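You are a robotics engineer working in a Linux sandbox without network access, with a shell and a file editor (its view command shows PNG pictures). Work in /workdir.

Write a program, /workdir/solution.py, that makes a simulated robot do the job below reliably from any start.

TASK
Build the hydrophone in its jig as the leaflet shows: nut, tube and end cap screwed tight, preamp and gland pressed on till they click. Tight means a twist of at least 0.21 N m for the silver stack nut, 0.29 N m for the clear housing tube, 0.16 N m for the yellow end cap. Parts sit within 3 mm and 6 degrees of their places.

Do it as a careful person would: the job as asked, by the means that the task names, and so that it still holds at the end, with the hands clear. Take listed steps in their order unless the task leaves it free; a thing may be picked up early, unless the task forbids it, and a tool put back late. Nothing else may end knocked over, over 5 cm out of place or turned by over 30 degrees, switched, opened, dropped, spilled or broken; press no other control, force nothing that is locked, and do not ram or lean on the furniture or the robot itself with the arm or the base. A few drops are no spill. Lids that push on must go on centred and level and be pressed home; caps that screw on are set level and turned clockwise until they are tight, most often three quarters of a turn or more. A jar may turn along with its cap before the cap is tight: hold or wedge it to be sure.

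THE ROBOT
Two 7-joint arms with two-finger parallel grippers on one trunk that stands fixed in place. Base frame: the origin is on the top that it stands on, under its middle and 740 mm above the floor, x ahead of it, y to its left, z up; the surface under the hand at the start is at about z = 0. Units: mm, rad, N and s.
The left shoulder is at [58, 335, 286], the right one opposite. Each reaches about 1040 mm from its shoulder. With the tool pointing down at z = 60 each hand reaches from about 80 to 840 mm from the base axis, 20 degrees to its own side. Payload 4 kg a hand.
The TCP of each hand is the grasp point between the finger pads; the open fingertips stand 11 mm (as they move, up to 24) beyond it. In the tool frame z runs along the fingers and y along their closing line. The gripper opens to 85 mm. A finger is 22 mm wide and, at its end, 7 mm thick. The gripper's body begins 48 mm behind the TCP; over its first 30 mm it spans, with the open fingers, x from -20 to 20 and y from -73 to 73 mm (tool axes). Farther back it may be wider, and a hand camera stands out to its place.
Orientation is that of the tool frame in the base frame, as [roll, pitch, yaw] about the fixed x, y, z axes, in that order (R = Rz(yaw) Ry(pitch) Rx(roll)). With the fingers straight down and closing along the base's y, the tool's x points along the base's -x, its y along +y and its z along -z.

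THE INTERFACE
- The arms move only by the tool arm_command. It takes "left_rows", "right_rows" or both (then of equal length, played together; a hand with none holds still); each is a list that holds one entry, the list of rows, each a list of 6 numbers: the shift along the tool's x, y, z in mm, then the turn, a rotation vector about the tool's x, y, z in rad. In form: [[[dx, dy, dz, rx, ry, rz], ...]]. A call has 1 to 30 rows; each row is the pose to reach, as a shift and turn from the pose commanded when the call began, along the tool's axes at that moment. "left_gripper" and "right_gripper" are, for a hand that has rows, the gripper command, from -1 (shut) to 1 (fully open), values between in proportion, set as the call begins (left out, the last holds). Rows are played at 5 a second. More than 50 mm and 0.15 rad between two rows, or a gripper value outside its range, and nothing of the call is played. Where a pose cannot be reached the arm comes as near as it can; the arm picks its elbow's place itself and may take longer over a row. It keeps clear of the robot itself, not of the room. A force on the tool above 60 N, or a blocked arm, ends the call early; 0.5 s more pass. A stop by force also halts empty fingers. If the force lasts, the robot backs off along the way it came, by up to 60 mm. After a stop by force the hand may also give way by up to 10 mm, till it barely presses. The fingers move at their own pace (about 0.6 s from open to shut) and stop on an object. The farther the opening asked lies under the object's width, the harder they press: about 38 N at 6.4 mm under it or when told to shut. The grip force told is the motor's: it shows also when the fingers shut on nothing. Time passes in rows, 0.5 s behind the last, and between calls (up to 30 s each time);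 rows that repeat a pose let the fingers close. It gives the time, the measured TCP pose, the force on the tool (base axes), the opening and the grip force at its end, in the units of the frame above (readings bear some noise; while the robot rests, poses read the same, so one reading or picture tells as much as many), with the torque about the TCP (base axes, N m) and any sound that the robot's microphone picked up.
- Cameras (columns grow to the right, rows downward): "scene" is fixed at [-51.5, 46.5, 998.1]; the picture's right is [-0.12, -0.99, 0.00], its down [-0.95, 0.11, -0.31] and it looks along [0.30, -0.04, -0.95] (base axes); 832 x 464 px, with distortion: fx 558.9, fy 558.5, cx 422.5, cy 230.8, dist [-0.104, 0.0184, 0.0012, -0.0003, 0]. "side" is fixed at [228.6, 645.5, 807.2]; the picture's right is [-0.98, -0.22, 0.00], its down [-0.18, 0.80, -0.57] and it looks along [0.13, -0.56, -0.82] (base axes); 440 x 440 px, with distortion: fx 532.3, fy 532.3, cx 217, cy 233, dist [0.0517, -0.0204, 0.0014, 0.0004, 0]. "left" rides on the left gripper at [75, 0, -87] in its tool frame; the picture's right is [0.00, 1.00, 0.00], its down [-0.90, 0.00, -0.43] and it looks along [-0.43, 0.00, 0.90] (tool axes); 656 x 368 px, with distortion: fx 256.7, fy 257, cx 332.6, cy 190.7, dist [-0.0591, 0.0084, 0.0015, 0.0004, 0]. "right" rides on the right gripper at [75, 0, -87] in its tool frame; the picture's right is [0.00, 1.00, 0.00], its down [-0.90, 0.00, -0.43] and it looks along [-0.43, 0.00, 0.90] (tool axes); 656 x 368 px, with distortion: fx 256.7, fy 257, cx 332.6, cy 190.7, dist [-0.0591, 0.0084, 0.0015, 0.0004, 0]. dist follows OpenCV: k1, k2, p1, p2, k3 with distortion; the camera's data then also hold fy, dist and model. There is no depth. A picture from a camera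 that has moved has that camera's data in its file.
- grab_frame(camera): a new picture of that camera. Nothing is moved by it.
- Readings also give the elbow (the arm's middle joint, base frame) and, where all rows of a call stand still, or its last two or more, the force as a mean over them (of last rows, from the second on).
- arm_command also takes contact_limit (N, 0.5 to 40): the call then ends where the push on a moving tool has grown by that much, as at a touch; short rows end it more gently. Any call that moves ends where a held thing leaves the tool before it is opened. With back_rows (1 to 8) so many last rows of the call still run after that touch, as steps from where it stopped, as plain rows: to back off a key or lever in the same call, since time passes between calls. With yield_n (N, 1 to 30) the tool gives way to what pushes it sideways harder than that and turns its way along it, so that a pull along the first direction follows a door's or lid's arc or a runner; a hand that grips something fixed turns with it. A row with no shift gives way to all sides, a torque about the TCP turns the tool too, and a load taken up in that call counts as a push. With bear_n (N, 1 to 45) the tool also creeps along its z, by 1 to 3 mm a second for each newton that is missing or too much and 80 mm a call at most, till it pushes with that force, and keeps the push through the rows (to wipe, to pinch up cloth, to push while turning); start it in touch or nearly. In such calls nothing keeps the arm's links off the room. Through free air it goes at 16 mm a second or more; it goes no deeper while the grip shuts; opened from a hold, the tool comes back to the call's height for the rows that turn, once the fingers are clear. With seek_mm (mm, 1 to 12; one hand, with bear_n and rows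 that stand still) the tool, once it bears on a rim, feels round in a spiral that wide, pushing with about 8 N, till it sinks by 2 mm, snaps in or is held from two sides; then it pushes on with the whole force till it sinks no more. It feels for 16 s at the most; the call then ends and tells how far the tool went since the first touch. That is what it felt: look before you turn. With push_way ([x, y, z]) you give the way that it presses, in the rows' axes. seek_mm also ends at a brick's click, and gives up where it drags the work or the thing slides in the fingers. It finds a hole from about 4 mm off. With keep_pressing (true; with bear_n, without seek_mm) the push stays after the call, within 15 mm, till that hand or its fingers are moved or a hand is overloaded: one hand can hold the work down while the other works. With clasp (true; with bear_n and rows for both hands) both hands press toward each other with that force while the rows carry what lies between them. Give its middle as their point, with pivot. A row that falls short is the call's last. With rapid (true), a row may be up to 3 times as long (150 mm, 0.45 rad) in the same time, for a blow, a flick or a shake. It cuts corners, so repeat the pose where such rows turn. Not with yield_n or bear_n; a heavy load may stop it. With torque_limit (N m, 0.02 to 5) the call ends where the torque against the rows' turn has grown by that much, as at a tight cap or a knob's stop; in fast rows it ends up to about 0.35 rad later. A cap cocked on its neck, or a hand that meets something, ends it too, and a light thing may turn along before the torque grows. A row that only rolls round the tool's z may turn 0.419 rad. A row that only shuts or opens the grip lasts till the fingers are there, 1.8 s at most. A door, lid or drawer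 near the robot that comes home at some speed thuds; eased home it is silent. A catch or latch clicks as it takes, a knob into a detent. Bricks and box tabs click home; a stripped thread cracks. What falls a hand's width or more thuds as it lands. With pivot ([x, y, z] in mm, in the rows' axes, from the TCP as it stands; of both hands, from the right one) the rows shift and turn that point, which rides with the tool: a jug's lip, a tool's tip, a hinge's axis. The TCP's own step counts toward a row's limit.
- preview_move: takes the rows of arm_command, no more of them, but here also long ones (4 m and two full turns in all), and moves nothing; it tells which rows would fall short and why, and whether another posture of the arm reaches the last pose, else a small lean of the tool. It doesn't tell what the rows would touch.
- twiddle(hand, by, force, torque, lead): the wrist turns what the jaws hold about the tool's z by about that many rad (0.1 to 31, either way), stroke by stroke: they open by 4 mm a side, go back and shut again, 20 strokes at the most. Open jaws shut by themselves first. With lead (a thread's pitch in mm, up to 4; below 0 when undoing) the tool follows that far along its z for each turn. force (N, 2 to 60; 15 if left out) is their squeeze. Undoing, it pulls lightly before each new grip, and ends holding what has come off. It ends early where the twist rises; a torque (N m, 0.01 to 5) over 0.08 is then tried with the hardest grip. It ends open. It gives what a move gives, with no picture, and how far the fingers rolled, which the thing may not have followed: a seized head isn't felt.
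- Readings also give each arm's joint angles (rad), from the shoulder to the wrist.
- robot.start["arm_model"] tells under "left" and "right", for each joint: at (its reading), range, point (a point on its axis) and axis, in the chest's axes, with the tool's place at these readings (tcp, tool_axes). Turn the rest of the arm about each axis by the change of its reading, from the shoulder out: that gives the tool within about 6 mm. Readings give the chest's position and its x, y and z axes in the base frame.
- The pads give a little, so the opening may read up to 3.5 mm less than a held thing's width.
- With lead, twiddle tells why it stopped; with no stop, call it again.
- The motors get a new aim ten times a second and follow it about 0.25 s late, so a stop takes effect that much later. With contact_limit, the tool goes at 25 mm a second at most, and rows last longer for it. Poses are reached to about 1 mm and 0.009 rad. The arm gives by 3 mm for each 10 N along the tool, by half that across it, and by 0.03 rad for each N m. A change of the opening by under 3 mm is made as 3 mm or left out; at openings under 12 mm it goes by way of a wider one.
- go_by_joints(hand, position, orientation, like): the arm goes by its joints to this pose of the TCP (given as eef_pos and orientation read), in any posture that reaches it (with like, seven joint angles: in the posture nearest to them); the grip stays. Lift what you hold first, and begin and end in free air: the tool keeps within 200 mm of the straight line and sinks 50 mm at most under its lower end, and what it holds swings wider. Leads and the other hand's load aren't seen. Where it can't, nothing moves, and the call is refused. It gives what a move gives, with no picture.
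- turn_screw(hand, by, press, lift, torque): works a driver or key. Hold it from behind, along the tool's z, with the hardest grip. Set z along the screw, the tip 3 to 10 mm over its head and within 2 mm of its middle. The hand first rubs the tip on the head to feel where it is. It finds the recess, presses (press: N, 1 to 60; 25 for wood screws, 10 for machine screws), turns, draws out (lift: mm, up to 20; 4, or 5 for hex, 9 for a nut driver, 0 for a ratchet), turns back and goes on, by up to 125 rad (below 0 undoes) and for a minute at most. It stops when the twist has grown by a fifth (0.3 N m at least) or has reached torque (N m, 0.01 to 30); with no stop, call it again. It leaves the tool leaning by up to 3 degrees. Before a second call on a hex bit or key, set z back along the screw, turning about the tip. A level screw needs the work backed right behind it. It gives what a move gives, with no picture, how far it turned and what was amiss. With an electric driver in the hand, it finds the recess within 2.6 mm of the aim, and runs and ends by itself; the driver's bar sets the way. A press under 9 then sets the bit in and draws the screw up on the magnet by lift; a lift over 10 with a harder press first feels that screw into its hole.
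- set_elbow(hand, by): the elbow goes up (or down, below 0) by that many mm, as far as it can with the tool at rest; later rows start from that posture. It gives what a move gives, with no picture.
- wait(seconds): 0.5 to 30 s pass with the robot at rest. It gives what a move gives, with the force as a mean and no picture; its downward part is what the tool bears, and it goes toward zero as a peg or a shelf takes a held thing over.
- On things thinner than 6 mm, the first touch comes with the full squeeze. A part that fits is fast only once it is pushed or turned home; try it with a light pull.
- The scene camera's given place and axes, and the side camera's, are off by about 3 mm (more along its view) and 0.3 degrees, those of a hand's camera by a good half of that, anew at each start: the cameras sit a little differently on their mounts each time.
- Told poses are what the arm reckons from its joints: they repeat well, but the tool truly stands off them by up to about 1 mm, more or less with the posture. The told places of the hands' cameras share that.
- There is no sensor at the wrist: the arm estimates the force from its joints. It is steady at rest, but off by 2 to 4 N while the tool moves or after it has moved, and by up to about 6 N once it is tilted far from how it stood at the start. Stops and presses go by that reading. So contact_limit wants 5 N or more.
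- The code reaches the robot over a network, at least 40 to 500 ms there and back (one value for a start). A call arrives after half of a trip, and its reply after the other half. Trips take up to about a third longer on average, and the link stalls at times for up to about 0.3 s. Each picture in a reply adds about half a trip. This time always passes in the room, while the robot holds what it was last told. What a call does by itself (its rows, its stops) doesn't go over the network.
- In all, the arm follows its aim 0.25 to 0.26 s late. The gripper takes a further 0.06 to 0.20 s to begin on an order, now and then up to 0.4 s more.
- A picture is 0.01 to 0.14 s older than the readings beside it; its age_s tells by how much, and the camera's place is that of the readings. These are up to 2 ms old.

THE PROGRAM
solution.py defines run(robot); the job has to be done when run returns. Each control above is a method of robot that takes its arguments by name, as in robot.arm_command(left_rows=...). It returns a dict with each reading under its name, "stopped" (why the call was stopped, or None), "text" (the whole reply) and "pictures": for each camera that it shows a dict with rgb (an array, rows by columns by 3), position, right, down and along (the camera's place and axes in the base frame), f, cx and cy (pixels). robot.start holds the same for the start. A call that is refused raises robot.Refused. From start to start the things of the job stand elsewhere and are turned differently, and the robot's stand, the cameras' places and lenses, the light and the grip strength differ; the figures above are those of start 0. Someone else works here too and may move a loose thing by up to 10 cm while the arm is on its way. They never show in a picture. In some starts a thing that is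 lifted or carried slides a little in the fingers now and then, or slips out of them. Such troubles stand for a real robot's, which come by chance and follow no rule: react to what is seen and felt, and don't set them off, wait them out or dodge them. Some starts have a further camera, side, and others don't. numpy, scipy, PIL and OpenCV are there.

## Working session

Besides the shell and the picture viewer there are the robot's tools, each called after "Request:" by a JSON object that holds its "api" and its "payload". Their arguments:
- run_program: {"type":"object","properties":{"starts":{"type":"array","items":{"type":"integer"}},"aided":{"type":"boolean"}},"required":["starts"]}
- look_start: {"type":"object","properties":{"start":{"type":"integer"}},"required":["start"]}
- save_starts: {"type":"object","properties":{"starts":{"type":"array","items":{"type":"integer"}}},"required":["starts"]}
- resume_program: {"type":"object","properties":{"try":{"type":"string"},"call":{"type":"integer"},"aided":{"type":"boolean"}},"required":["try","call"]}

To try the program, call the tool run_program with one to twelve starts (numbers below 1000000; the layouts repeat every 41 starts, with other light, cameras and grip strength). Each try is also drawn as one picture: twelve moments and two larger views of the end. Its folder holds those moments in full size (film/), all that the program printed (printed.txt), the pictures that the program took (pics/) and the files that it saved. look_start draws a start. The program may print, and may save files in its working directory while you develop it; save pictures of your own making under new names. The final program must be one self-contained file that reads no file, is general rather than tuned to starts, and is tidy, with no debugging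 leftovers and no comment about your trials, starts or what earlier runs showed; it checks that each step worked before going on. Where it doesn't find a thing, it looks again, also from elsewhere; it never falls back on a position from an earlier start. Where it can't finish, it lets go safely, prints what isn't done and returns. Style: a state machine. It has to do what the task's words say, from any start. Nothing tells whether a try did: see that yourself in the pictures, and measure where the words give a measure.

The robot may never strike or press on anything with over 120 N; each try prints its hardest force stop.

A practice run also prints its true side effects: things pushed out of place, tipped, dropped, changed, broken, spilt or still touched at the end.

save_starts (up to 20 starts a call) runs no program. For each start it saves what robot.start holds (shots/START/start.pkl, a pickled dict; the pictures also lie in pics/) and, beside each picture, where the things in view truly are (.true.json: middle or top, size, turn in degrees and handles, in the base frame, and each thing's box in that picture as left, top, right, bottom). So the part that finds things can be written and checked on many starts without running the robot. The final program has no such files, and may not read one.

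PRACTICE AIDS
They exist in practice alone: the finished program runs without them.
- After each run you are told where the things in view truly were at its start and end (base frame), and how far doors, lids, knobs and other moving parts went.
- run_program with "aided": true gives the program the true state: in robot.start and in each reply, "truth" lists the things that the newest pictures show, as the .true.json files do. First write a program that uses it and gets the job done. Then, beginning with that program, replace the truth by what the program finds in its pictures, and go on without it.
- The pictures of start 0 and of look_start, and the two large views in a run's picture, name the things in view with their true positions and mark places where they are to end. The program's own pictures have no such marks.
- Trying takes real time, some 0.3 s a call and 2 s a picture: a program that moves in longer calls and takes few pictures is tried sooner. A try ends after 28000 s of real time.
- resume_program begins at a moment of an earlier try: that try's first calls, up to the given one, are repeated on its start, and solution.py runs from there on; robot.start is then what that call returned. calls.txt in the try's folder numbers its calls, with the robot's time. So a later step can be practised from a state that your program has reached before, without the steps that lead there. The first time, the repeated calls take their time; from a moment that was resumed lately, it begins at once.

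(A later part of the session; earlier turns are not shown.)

Request:
{"api": "run_program", "payload": {"starts": [128,133,134,135,136,137,138,139,140,141], "aided": false}}

```text
start 128: the program ran to its end; ended at 1247 s after 539 calls; force stops 0; side effects: none; picture: runs/042_start128/film.png
truly, at the start (base frame, mm): red seal ring middle [445.0, 80.0, 20.0], turned -88.0 degrees; blue insulating sleeve middle [397.0, 312.0, 23.0], turned -127.0 degrees; cream piezo ring middle [360.0, 130.0, 21.0], turned -94.0 degrees; copper contact ring middle [285.0, -145.0, 20.0], turned -85.0 degrees; cream piezo ring middle [360.0, 200.0, 21.0], turned -89.0 degrees; copper contact ring middle [285.0, -215.0, 20.0], turned -89.0 degrees; cream piezo ring middle [285.0, 130.0, 21.0], turned -89.0 degrees; copper contact ring middle [360.0, -145.0, 20.0], turned -90.0 degrees; cream piezo ring middle [285.0, 200.0, 21.0], turned -94.0 degrees; brass tail weight middle [373.0, -229.0, 16.0], turned 142.0 degrees; silver stack nut middle [226.0, -237.0, 16.0], turned 4.0 degrees; green preamp can middle [362.0, -337.0, 18.0], turned 120.0 degrees; clear housing tube middle [484.0, 176.0, 35.0], turned -113.0 degrees; yellow end cap middle [478.0, -328.0, 19.0], turned -104.0 degrees; black cable gland middle [419.0, -147.0, 18.0], turned -140.0 degrees; hydrophone foot middle [355.0, -40.0, 66.0], turned -90.0 degrees
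truly, at the end (base frame, mm): red seal ring middle [355.0, -40.0, 21.0], turned -90.0 degrees; blue insulating sleeve middle [355.0, -40.0, 57.0], turned -143.0 degrees; cream piezo ring middle [355.0, -40.0, 38.0], turned -90.0 degrees; copper contact ring middle [355.0, -41.0, 57.0], turned -90.0 degrees; cream piezo ring middle [355.0, -40.0, 63.0], turned -122.0 degrees; copper contact ring middle [355.0, -40.0, 70.0], turned -93.0 degrees; cream piezo ring middle [355.0, -41.0, 51.0], turned -107.0 degrees; copper contact ring middle [355.0, -40.0, 44.0], turned -90.0 degrees; cream piezo ring middle [355.0, -41.0, 76.0], turned -129.0 degrees; brass tail weight middle [355.0, -41.0, 87.0], turned 151.0 degrees; silver stack nut middle [355.0, -40.0, 101.0], turned 108.0 degrees; green preamp can middle [355.0, -40.0, 118.0], turned 135.0 degrees; clear housing tube middle [355.0, -40.0, 80.0], turned 65.0 degrees; yellow end cap middle [355.0, -40.0, 136.0], turned -102.0 degrees; black cable gland middle [355.0, -40.0, 157.0], turned 144.0 degrees
PICK: stopped in row 6 (left hand): the held thing left the tool; the commanded pose is now the measured one
The hydrophone is built.

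start 133: the program ran to its end; ended at 1460 s after 558 calls; force stops 0; side effects: none; picture: runs/042_start133/film.png
truly, at the start (base frame, mm): red seal ring middle [445.0, 80.0, 20.0], turned -88.0 degrees; blue insulating sleeve middle [242.0, 167.0, 32.0], turned -29.0 degrees; cream piezo ring middle [360.0, 130.0, 21.0], turned -94.0 degrees; copper contact ring middle [285.0, -145.0, 20.0], turned -85.0 degrees; cream piezo ring middle [360.0, 200.0, 21.0], turned -89.0 degrees; copper contact ring middle [285.0, -215.0, 20.0], turned -89.0 degrees; cream piezo ring middle [285.0, 130.0, 21.0], turned -89.0 degrees; copper contact ring middle [360.0, -145.0, 20.0], turned -90.0 degrees; cream piezo ring middle [285.0, 200.0, 21.0], turned -94.0 degrees; brass tail weight middle [401.0, -246.0, 16.0], turned -176.0 degrees; silver stack nut middle [193.0, -198.0, 7.0], turned -96.0 degrees; green preamp can middle [203.0, -390.0, 9.0], turned 107.0 degrees; clear housing tube middle [506.0, 256.0, 36.0], turned 65.0 degrees; yellow end cap middle [421.0, -361.0, 15.0], turned -133.0 degrees; black cable gland middle [429.0, -70.0, 19.0], turned -107.0 degrees; hydrophone leaflet middle [636.0, -35.0, 133.0], turned -88.0 degrees
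truly, at the end (base frame, mm): red seal ring middle [355.0, -39.0, 21.0], turned -91.0 degrees; blue insulating sleeve middle [355.0, -40.0, 57.0], turned -59.0 degrees; cream piezo ring middle [356.0, -39.0, 38.0], turned -89.0 degrees; copper contact ring middle [356.0, -40.0, 57.0], turned -92.0 degrees; cream piezo ring middle [355.0, -39.0, 63.0], turned -123.0 degrees; copper contact ring middle [356.0, -40.0, 70.0], turned -94.0 degrees; cream piezo ring middle [355.0, -39.0, 51.0], turned -107.0 degrees; copper contact ring middle [355.0, -39.0, 44.0], turned -91.0 degrees; cream piezo ring middle [356.0, -40.0, 76.0], turned -130.0 degrees; brass tail weight middle [356.0, -40.0, 87.0], turned 177.0 degrees; silver stack nut middle [355.0, -40.0, 101.0], turned 4.0 degrees; green preamp can middle [355.0, -40.0, 118.0], turned 60.0 degrees; clear housing tube middle [355.0, -40.0, 80.0], turned 73.0 degrees; yellow end cap middle [355.0, -40.0, 136.0], turned -112.0 degrees; black cable gland middle [355.0, -40.0, 157.0], turned 5.0 degrees
The hydrophone is built.

start 134: the program ran to its end; ended at 1302 s after 544 calls; force stops 0; side effects: none; picture: runs/042_start134/film.png
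truly, at the start (base frame, mm): red seal ring middle [395.0, 180.0, 20.0], turned -88.0 degrees; blue insulating sleeve middle [244.0, 139.0, 32.0], turned -171.0 degrees; cream piezo ring middle [310.0, 230.0, 21.0], turned -94.0 degrees; copper contact ring middle [235.0, -45.0, 20.0], turned -85.0 degrees; cream piezo ring middle [310.0, 300.0, 21.0], turned -89.0 degrees; copper contact ring middle [235.0, -115.0, 20.0], turned -89.0 degrees; cream piezo ring middle [235.0, 230.0, 21.0], turned -89.0 degrees; copper contact ring middle [310.0, -45.0, 20.0], turned -90.0 degrees; cream piezo ring middle [235.0, 300.0, 21.0], turned -94.0 degrees; brass tail weight middle [269.0, -243.0, 15.0], turned 170.0 degrees; silver stack nut middle [48.0, -157.0, 7.0], turned 82.0 degrees; green preamp can middle [350.0, -294.0, 9.0], turned 26.0 degrees; clear housing tube middle [443.0, -48.0, 36.0], turned 83.0 degrees; yellow end cap middle [356.0, -167.0, 19.0], turned 151.0 degrees; black cable gland middle [421.0, 20.0, 19.0], turned -71.0 degrees; hydrophone leaflet middle [585.0, 60.0, 133.0], turned -90.0 degrees
truly, at the end (base frame, mm): red seal ring middle [305.0, 60.0, 21.0], turned -90.0 degrees; blue insulating sleeve middle [305.0, 60.0, 57.0], turned 171.0 degrees; cream piezo ring middle [306.0, 60.0, 38.0], turned -127.0 degrees; copper contact ring middle [305.0, 60.0, 57.0], turned -86.0 degrees; cream piezo ring middle [305.0, 60.0, 63.0], turned -152.0 degrees; copper contact ring middle [305.0, 59.0, 70.0], turned -92.0 degrees; cream piezo ring middle [305.0, 59.0, 51.0], turned -91.0 degrees; copper contact ring middle [306.0, 60.0, 44.0], turned -91.0 degrees; cream piezo ring middle [305.0, 59.0, 76.0], turned -97.0 degrees; brass tail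 weight middle [305.0, 60.0, 87.0], turned -106.0 degrees; silver stack nut middle [305.0, 60.0, 101.0], turned -155.0 degrees; green preamp can middle [305.0, 60.0, 118.0], turned 56.0 degrees; clear housing tube middle [305.0, 60.0, 80.0], turned 0.0 degrees; yellow end cap middle [305.0, 60.0, 136.0], turned 149.0 degrees; black cable gland middle [305.0, 60.0, 157.0], turned 41.0 degrees; hydrophone leaflet middle [585.0, 60.0, 133.0], turned -90.0 degrees
The hydrophone is built.

start 135: the program ran to its end; ended at 1352 s after 552 calls; force stops 0; side effects: none; picture: runs/042_start135/film.png
truly, at the start (base frame, mm): red seal ring middle [395.0, 30.0, 20.0], turned -88.0 degrees; blue insulating sleeve middle [327.0, -33.0, 32.0], turned -149.0 degrees; cream piezo ring middle [310.0, 80.0, 21.0], turned -94.0 degrees; copper contact ring middle [235.0, -195.0, 20.0], turned -85.0 degrees; cream piezo ring middle [310.0, 150.0, 21.0], turned -89.0 degrees; copper contact ring middle [235.0, -265.0, 20.0], turned -89.0 degrees; cream piezo ring middle [235.0, 80.0, 21.0], turned -89.0 degrees; copper contact ring middle [310.0, -195.0, 20.0], turned -90.0 degrees; cream piezo ring middle [235.0, 150.0, 21.0], turned -94.0 degrees; brass tail weight middle [171.0, -393.0, 15.0], turned 7.0 degrees; silver stack nut middle [259.0, -465.0, 7.0], turned 75.0 degrees; green preamp can middle [346.0, -349.0, 18.0], turned -123.0 degrees; clear housing tube middle [380.0, 206.0, 35.0], turned 17.0 degrees; yellow end cap middle [415.0, -168.0, 19.0], turned -19.0 degrees; black cable gland middle [453.0, -352.0, 18.0], turned -86.0 degrees; hydrophone leaflet middle [593.0, -100.0, 133.0], turned -92.0 degrees
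truly, at the end (base frame, mm): red seal ring middle [305.0, -90.0, 21.0], turned -87.0 degrees; blue insulating sleeve middle [305.0, -90.0, 57.0], turned -149.0 degrees; cream piezo ring middle [306.0, -90.0, 38.0], turned -89.0 degrees; copper contact ring middle [306.0, -90.0, 57.0], turned -86.0 degrees; cream piezo ring middle [306.0, -90.0, 63.0], turned -93.0 degrees; copper contact ring middle [305.0, -91.0, 70.0], turned -93.0 degrees; cream piezo ring middle [306.0, -90.0, 51.0], turned -91.0 degrees; copper contact ring middle [305.0, -90.0, 44.0], turned -76.0 degrees; cream piezo ring middle [305.0, -90.0, 76.0], turned -113.0 degrees; brass tail weight middle [305.0, -91.0, 87.0], turned -117.0 degrees; silver stack nut middle [305.0, -90.0, 101.0], turned 69.0 degrees; green preamp can middle [305.0, -90.0, 118.0], turned -123.0 degrees; clear housing tube middle [305.0, -90.0, 80.0], turned 22.0 degrees; yellow end cap middle [305.0, -90.0, 136.0], turned -17.0 degrees; black cable gland middle [305.0, -90.0, 157.0], turned 131.0 degrees; hydrophone leaflet middle [593.0, -100.0, 133.0], turned -92.0 degrees
The hydrophone is built.

start 136: the program ran to its end; ended at 1394 s after 561 calls; force stops 0; side effects: none; picture: runs/042_start136/film.png
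truly, at the start (base frame, mm): red seal ring middle [445.0, -20.0, 20.0], turned -88.0 degrees; blue insulating sleeve middle [356.0, -317.0, 32.0], turned 0.0 degrees; cream piezo ring middle [360.0, 30.0, 21.0], turned -94.0 degrees; copper contact ring middle [285.0, -245.0, 20.0], turned -85.0 degrees; cream piezo ring middle [360.0, 100.0, 21.0], turned -89.0 degrees; copper contact ring middle [285.0, -315.0, 20.0], turned -89.0 degrees; cream piezo ring middle [285.0, 30.0, 21.0], turned -89.0 degrees; copper contact ring middle [360.0, -245.0, 20.0], turned -90.0 degrees; cream piezo ring middle [285.0, 100.0, 21.0], turned -94.0 degrees; brass tail weight middle [364.0, -436.0, 16.0], turned -106.0 degrees; silver stack nut middle [254.0, -495.0, 7.0], turned -55.0 degrees; green preamp can middle [253.0, -374.0, 18.0], turned 51.0 degrees; clear housing tube middle [433.0, 93.0, 36.0], turned -116.0 degrees; yellow end cap middle [484.0, -198.0, 19.0], turned -10.0 degrees; black cable gland middle [433.0, -404.0, 19.0], turned 106.0 degrees; hydrophone leaflet middle [642.0, -160.0, 133.0], turned -92.0 degrees
truly, at the end (base frame, mm): red seal ring middle [354.0, -140.0, 21.0], turned -88.0 degrees; blue insulating sleeve middle [355.0, -140.0, 57.0], turned 0.0 degrees; cream piezo ring middle [356.0, -139.0, 38.0], turned -104.0 degrees; copper contact ring middle [356.0, -139.0, 57.0], turned -84.0 degrees; cream piezo ring middle [356.0, -140.0, 63.0], turned -91.0 degrees; copper contact ring middle [355.0, -140.0, 70.0], turned -107.0 degrees; cream piezo ring middle [355.0, -139.0, 51.0], turned -90.0 degrees; copper contact ring middle [355.0, -139.0, 44.0], turned -74.0 degrees; cream piezo ring middle [355.0, -140.0, 76.0], turned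 -111.0 degrees; brass tail weight middle [354.0, -140.0, 87.0], turned -94.0 degrees; silver stack nut middle [355.0, -140.0, 101.0], turned 1.0 degrees; green preamp can middle [355.0, -140.0, 118.0], turned -9.0 degrees; clear housing tube middle [355.0, -140.0, 80.0], turned -94.0 degrees; yellow end cap middle [355.0, -140.0, 136.0], turned -10.0 degrees; black cable gland middle [355.0, -140.0, 157.0], turned -142.0 degrees; hydrophone leaflet middle [642.0, -160.0, 133.0], turned -92.0 degrees
The hydrophone is built.

start 137: the program ran to its end; ended at 1504 s after 528 calls; force stops 0; side effects: none; picture: runs/042_start137/film.png
truly, at the start (base frame, mm): red seal ring middle [445.0, 130.0, 20.0], turned -88.0 degrees; blue insulating sleeve middle [270.0, 302.0, 32.0], turned 13.0 degrees; cream piezo ring middle [360.0, 180.0, 21.0], turned -94.0 degrees; copper contact ring middle [285.0, -95.0, 20.0], turned -85.0 degrees; cream piezo ring middle [360.0, 250.0, 21.0], turned -89.0 degrees; copper contact ring middle [285.0, -165.0, 20.0], turned -89.0 degrees; cream piezo ring middle [285.0, 180.0, 21.0], turned -89.0 degrees; copper contact ring middle [360.0, -95.0, 20.0], turned -90.0 degrees; cream piezo ring middle [285.0, 250.0, 21.0], turned -94.0 degrees; brass tail weight middle [281.0, -228.0, 16.0], turned 105.0 degrees; silver stack nut middle [363.0, -184.0, 16.0], turned 28.0 degrees; green preamp can middle [314.0, -368.0, 9.0], turned -28.0 degrees; clear housing tube middle [524.0, 294.0, 35.0], turned 12.0 degrees; yellow end cap middle [479.0, -36.0, 19.0], turned 39.0 degrees; black cable gland middle [501.0, -316.0, 10.0], turned -66.0 degrees; hydrophone leaflet middle [635.0, 10.0, 133.0], turned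 -90.0 degrees
truly, at the end (base frame, mm): red seal ring middle [355.0, 11.0, 21.0], turned -90.0 degrees; blue insulating sleeve middle [356.0, 10.0, 57.0], turned 10.0 degrees; cream piezo ring middle [355.0, 10.0, 38.0], turned -112.0 degrees; copper contact ring middle [356.0, 10.0, 57.0], turned -76.0 degrees; cream piezo ring middle [355.0, 10.0, 63.0], turned -93.0 degrees; copper contact ring middle [356.0, 10.0, 70.0], turned -78.0 degrees; cream piezo ring middle [356.0, 10.0, 51.0], turned -106.0 degrees; copper contact ring middle [355.0, 11.0, 44.0], turned -86.0 degrees; cream piezo ring middle [356.0, 10.0, 76.0], turned -99.0 degrees; brass tail weight middle [356.0, 10.0, 87.0], turned 99.0 degrees; silver stack nut middle [355.0, 10.0, 101.0], turned 159.0 degrees; green preamp can middle [355.0, 10.0, 118.0], turned -28.0 degrees; clear housing tube middle [355.0, 10.0, 80.0], turned 99.0 degrees; yellow end cap middle [355.0, 10.0, 136.0], turned 41.0 degrees; black cable gland middle [355.0, 10.0, 157.0], turned -42.0 degrees
The hydrophone is built.

start 138: the program ran to its end; ended at 1396 s after 502 calls; force stops 0; side effects: none; picture: runs/042_start138/film.png
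truly, at the start (base frame, mm): red seal ring middle [445.0, 130.0, 20.0], turned -88.0 degrees; blue insulating sleeve middle [326.0, 292.0, 32.0], turned 180.0 degrees; cream piezo ring middle [360.0, 180.0, 21.0], turned -94.0 degrees; copper contact ring middle [285.0, -95.0, 20.0], turned -85.0 degrees; cream piezo ring middle [360.0, 250.0, 21.0], turned -89.0 degrees; copper contact ring middle [285.0, -165.0, 20.0], turned -89.0 degrees; cream piezo ring middle [285.0, 180.0, 21.0], turned -89.0 degrees; copper contact ring middle [360.0, -95.0, 20.0], turned -90.0 degrees; cream piezo ring middle [285.0, 250.0, 21.0], turned -94.0 degrees; brass tail weight middle [397.0, -228.0, 16.0], turned 93.0 degrees; silver stack nut middle [379.0, -360.0, 7.0], turned 110.0 degrees; green preamp can middle [329.0, -231.0, 18.0], turned -109.0 degrees; clear housing tube middle [428.0, 217.0, 36.0], turned 28.0 degrees; yellow end cap middle [445.0, -60.0, 19.0], turned 157.0 degrees; black cable gland middle [489.0, -263.0, 19.0], turned 176.0 degrees; hydrophone leaflet middle [648.0, 0.0, 133.0], turned -90.0 degrees
truly, at the end (base frame, mm): red seal ring middle [356.0, 10.0, 21.0], turned -91.0 degrees; blue insulating sleeve middle [356.0, 10.0, 57.0], turned 178.0 degrees; cream piezo ring middle [355.0, 10.0, 38.0], turned -97.0 degrees; copper contact ring middle [355.0, 9.0, 57.0], turned -77.0 degrees; cream piezo ring middle [355.0, 10.0, 63.0], turned -109.0 degrees; copper contact ring middle [356.0, 10.0, 70.0], turned -80.0 degrees; cream piezo ring middle [356.0, 10.0, 51.0], turned -106.0 degrees; copper contact ring middle [356.0, 9.0, 44.0], turned -76.0 degrees; cream piezo ring middle [356.0, 10.0, 76.0], turned -102.0 degrees; brass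 tail weight middle [356.0, 10.0, 87.0], turned 85.0 degrees; silver stack nut middle [355.0, 10.0, 101.0], turned -169.0 degrees; green preamp can middle [355.0, 10.0, 118.0], turned -109.0 degrees; clear housing tube middle [355.0, 10.0, 80.0], turned 66.0 degrees; yellow end cap middle [355.0, 10.0, 136.0], turned 166.0 degrees; black cable gland middle [355.0, 10.0, 157.0], turned -23.0 degrees
The hydrophone is built.

start 139: the program ran to its end; ended at 1510 s after 558 calls; force stops 0; side effects: none; picture: runs/042_start139/film.png
truly, at the start (base frame, mm): red seal ring middle [445.0, 130.0, 20.0], turned -88.0 degrees; blue insulating sleeve middle [170.0, 314.0, 23.0], turned -48.0 degrees; cream piezo ring middle [360.0, 180.0, 21.0], turned -94.0 degrees; copper contact ring middle [285.0, -95.0, 20.0], turned -85.0 degrees; cream piezo ring middle [360.0, 250.0, 21.0], turned -89.0 degrees; copper contact ring middle [285.0, -165.0, 20.0], turned -89.0 degrees; cream piezo ring middle [285.0, 180.0, 21.0], turned -89.0 degrees; copper contact ring middle [360.0, -95.0, 20.0], turned -90.0 degrees; cream piezo ring middle [285.0, 250.0, 21.0], turned -94.0 degrees; brass tail weight middle [304.0, -297.0, 14.0], turned 164.0 degrees; silver stack nut middle [103.0, -178.0, 7.0], turned 79.0 degrees; green preamp can middle [401.0, -338.0, 9.0], turned 90.0 degrees; clear housing tube middle [422.0, 258.0, 36.0], turned 65.0 degrees; yellow end cap middle [457.0, -125.0, 19.0], turned 35.0 degrees; black cable gland middle [427.0, -236.0, 19.0], turned -3.0 degrees; hydrophone foot middle [355.0, 10.0, 66.0], turned -90.0 degrees
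truly, at the end (base frame, mm): red seal ring middle [355.0, 10.0, 21.0], turned -84.0 degrees; blue insulating sleeve middle [355.0, 10.0, 57.0], turned 9.0 degrees; cream piezo ring middle [355.0, 10.0, 38.0], turned -113.0 degrees; copper contact ring middle [355.0, 10.0, 57.0], turned -83.0 degrees; cream piezo ring middle [355.0, 10.0, 63.0], turned -115.0 degrees; copper contact ring middle [355.0, 10.0, 70.0], turned -88.0 degrees; cream piezo ring middle [355.0, 10.0, 51.0], turned -109.0 degrees; copper contact ring middle [355.0, 10.0, 44.0], turned -76.0 degrees; cream piezo ring middle [356.0, 10.0, 76.0], turned -112.0 degrees; brass tail weight middle [356.0, 10.0, 87.0], turned 145.0 degrees; silver stack nut middle [355.0, 10.0, 101.0], turned 162.0 degrees; green preamp can middle [355.0, 10.0, 118.0], turned 120.0 degrees; clear housing tube middle [355.0, 10.0, 80.0], turned 75.0 degrees; yellow end cap middle [355.0, 10.0, 136.0], turned 51.0 degrees; black cable gland middle [355.0, 10.0, 157.0], turned -153.0 degrees
The hydrophone is built.

start 140: the program ran to its end; ended at 1486 s after 614 calls; force stops 0; side effects: none; picture: runs/042_start140/film.png
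truly, at the start (base frame, mm): red seal ring middle [395.0, 80.0, 20.0], turned -88.0 degrees; blue insulating sleeve middle [181.0, 283.0, 6.0], turned 4.0 degrees; cream piezo ring middle [310.0, 130.0, 21.0], turned -94.0 degrees; copper contact ring middle [235.0, -145.0, 20.0], turned -85.0 degrees; cream piezo ring middle [310.0, 200.0, 21.0], turned -89.0 degrees; copper contact ring middle [235.0, -215.0, 20.0], turned -89.0 degrees; cream piezo ring middle [235.0, 130.0, 21.0], turned -89.0 degrees; copper contact ring middle [310.0, -145.0, 20.0], turned -90.0 degrees; cream piezo ring middle [235.0, 200.0, 21.0], turned -94.0 degrees; brass tail weight middle [316.0, -432.0, 7.0], turned 162.0 degrees; silver stack nut middle [168.0, -318.0, 16.0], turned 138.0 degrees; green preamp can middle [184.0, -385.0, 9.0], turned 7.0 degrees; clear housing tube middle [400.0, 234.0, 35.0], turned -21.0 degrees; yellow end cap middle [404.0, -189.0, 19.0], turned -136.0 degrees; black cable gland middle [409.0, -291.0, 18.0], turned 166.0 degrees; hydrophone leaflet middle [586.0, -27.0, 133.0], turned -92.0 degrees
truly, at the end (base frame, mm): red seal ring middle [304.0, -40.0, 21.0], turned -85.0 degrees; blue insulating sleeve middle [305.0, -40.0, 57.0], turned 65.0 degrees; cream piezo ring middle [305.0, -40.0, 38.0], turned -103.0 degrees; copper contact ring middle [305.0, -40.0, 57.0], turned -87.0 degrees; cream piezo ring middle [304.0, -40.0, 63.0], turned -109.0 degrees; copper contact ring middle [304.0, -40.0, 70.0], turned -94.0 degrees; cream piezo ring middle [305.0, -40.0, 51.0], turned -108.0 degrees; copper contact ring middle [305.0, -40.0, 44.0], turned -76.0 degrees; cream piezo ring middle [305.0, -40.0, 76.0], turned -99.0 degrees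; brass tail weight middle [304.0, -40.0, 87.0], turned 156.0 degrees; silver stack nut middle [305.0, -40.0, 101.0], turned 94.0 degrees; green preamp can middle [305.0, -40.0, 118.0], turned -174.0 degrees; clear housing tube middle [305.0, -40.0, 80.0], turned -9.0 degrees; yellow end cap middle [305.0, -40.0, 136.0], turned -120.0 degrees; black cable gland middle [305.0, -40.0, 157.0], turned -63.0 degrees
PICK: the stack nut has moved
PICK: the stack nut has moved
The hydrophone is built.

start 141: the program ran to its end; ended at 1265 s after 529 calls; force stops 0; side effects: none; picture: runs/042_start141/film.png
truly, at the start (base frame, mm): red seal ring middle [445.0, 130.0, 20.0], turned -88.0 degrees; blue insulating sleeve middle [358.0, 87.0, 32.0], turned 134.0 degrees; cream piezo ring middle [360.0, 180.0, 21.0], turned -94.0 degrees; copper contact ring middle [285.0, -95.0, 20.0], turned -85.0 degrees; cream piezo ring middle [360.0, 250.0, 21.0], turned -89.0 degrees; copper contact ring middle [285.0, -165.0, 20.0], turned -89.0 degrees; cream piezo ring middle [285.0, 180.0, 21.0], turned -89.0 degrees; copper contact ring middle [360.0, -95.0, 20.0], turned -90.0 degrees; cream piezo ring middle [285.0, 250.0, 21.0], turned -94.0 degrees; brass tail weight middle [370.0, -230.0, 16.0], turned 24.0 degrees; silver stack nut middle [358.0, -343.0, 7.0], turned 51.0 degrees; green preamp can middle [297.0, -249.0, 18.0], turned 100.0 degrees; clear housing tube middle [453.0, 264.0, 36.0], turned 110.0 degrees; yellow end cap middle [465.0, -79.0, 19.0], turned -100.0 degrees; black cable gland middle [499.0, -202.0, 19.0], turned -14.0 degrees; hydrophone foot middle [355.0, 10.0, 66.0], turned -90.0 degrees
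truly, at the end (base frame, mm): red seal ring middle [355.0, 11.0, 21.0], turned -89.0 degrees; cream piezo ring middle [356.0, 10.0, 38.0], turned -98.0 degrees; copper contact ring middle [356.0, 10.0, 57.0], turned -76.0 degrees; cream piezo ring middle [356.0, 10.0, 63.0], turned -107.0 degrees; copper contact ring middle [356.0, 10.0, 70.0], turned -78.0 degrees; cream piezo ring middle [355.0, 11.0, 51.0], turned -106.0 degrees; copper contact ring middle [356.0, 10.0, 44.0], turned -91.0 degrees; cream piezo ring middle [356.0, 11.0, 76.0], turned -98.0 degrees; brass tail weight middle [356.0, 10.0, 87.0], turned 18.0 degrees; silver stack nut middle [355.0, 10.0, 101.0], turned 160.0 degrees; green preamp can middle [355.0, 10.0, 118.0], turned 100.0 degrees; clear housing tube middle [355.0, 10.0, 80.0], turned 74.0 degrees; yellow end cap middle [355.0, 10.0, 136.0], turned -104.0 degrees; black cable gland middle [355.0, 10.0, 157.0], turned 98.0 degrees
PICK: stopped in row 6 (right hand): the held thing left the tool; the commanded pose is now the measured one
The hydrophone is built.
```

```bash
cd /workdir && ls && cmp hydro.py solution.py && wc solution.py && head -60 solution.py
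```

```text
__pycache__
build.sh
collect.py
colours.pkl
devkit.py
devlib.py
exp.py
gt.pkl
harness.py
hydro.py
lay.py
lg.sh
lgn.sh
mont.py
mounts.pkl
pics
rig.py
runs
shotlib.py
shots
solution.py
src
start0
sub.py
t
v
vis.py
  2309  13377 111347 solution.py
"""Builds the hydrophone in its jig with a two-armed robot. Units: mm, rad, N."""
import math
from collections import Counter
from contextlib import suppress
from copy import copy
from dataclasses import dataclass, field, replace
from enum import Enum, auto
from functools import cache, cached_property, lru_cache
from itertools import chain, islice, product

import cv2
import numpy as np
from scipy.optimize import least_squares
from scipy.spatial.transform import Rotation

# ---------------------------------------------------------------- geometry

UP = np.array([0.0, 0.0, 1.0])
TOOL_DOWN = np.diag([-1.0, 1.0, -1.0])
rad = math.radians


def vec(*values):
    return np.array(values, float)


def unit(v):
    return v / np.sqrt((v * v).sum(-1, keepdims=True) + 1e-24)


def turn(rotvec):
    return cv2.Rodrigues(rotvec)[0]


def rotvec_of(matrix):
    return Rotation.from_matrix(matrix).as_rotvec()


def bearing(v):
    return math.atan2(v[1], v[0])


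def heading(angle):
    return vec(math.cos(angle), math.sin(angle), 0)


def angle_between(a, b):
    return math.acos(min(max(unit(a) @ unit(b), -1), 1))


def across(direction):
    """A level direction at right angles to the given one."""
    return unit(vec(-direction[1], direction[0] + 1e-7, 0))


def shortest_turn(a, b):
    """The least rotation that takes direction a to direction b."""
    return turn(unit(np.cross(a, b) + 1e-7 * across(a)) * angle_between(a, b))
```

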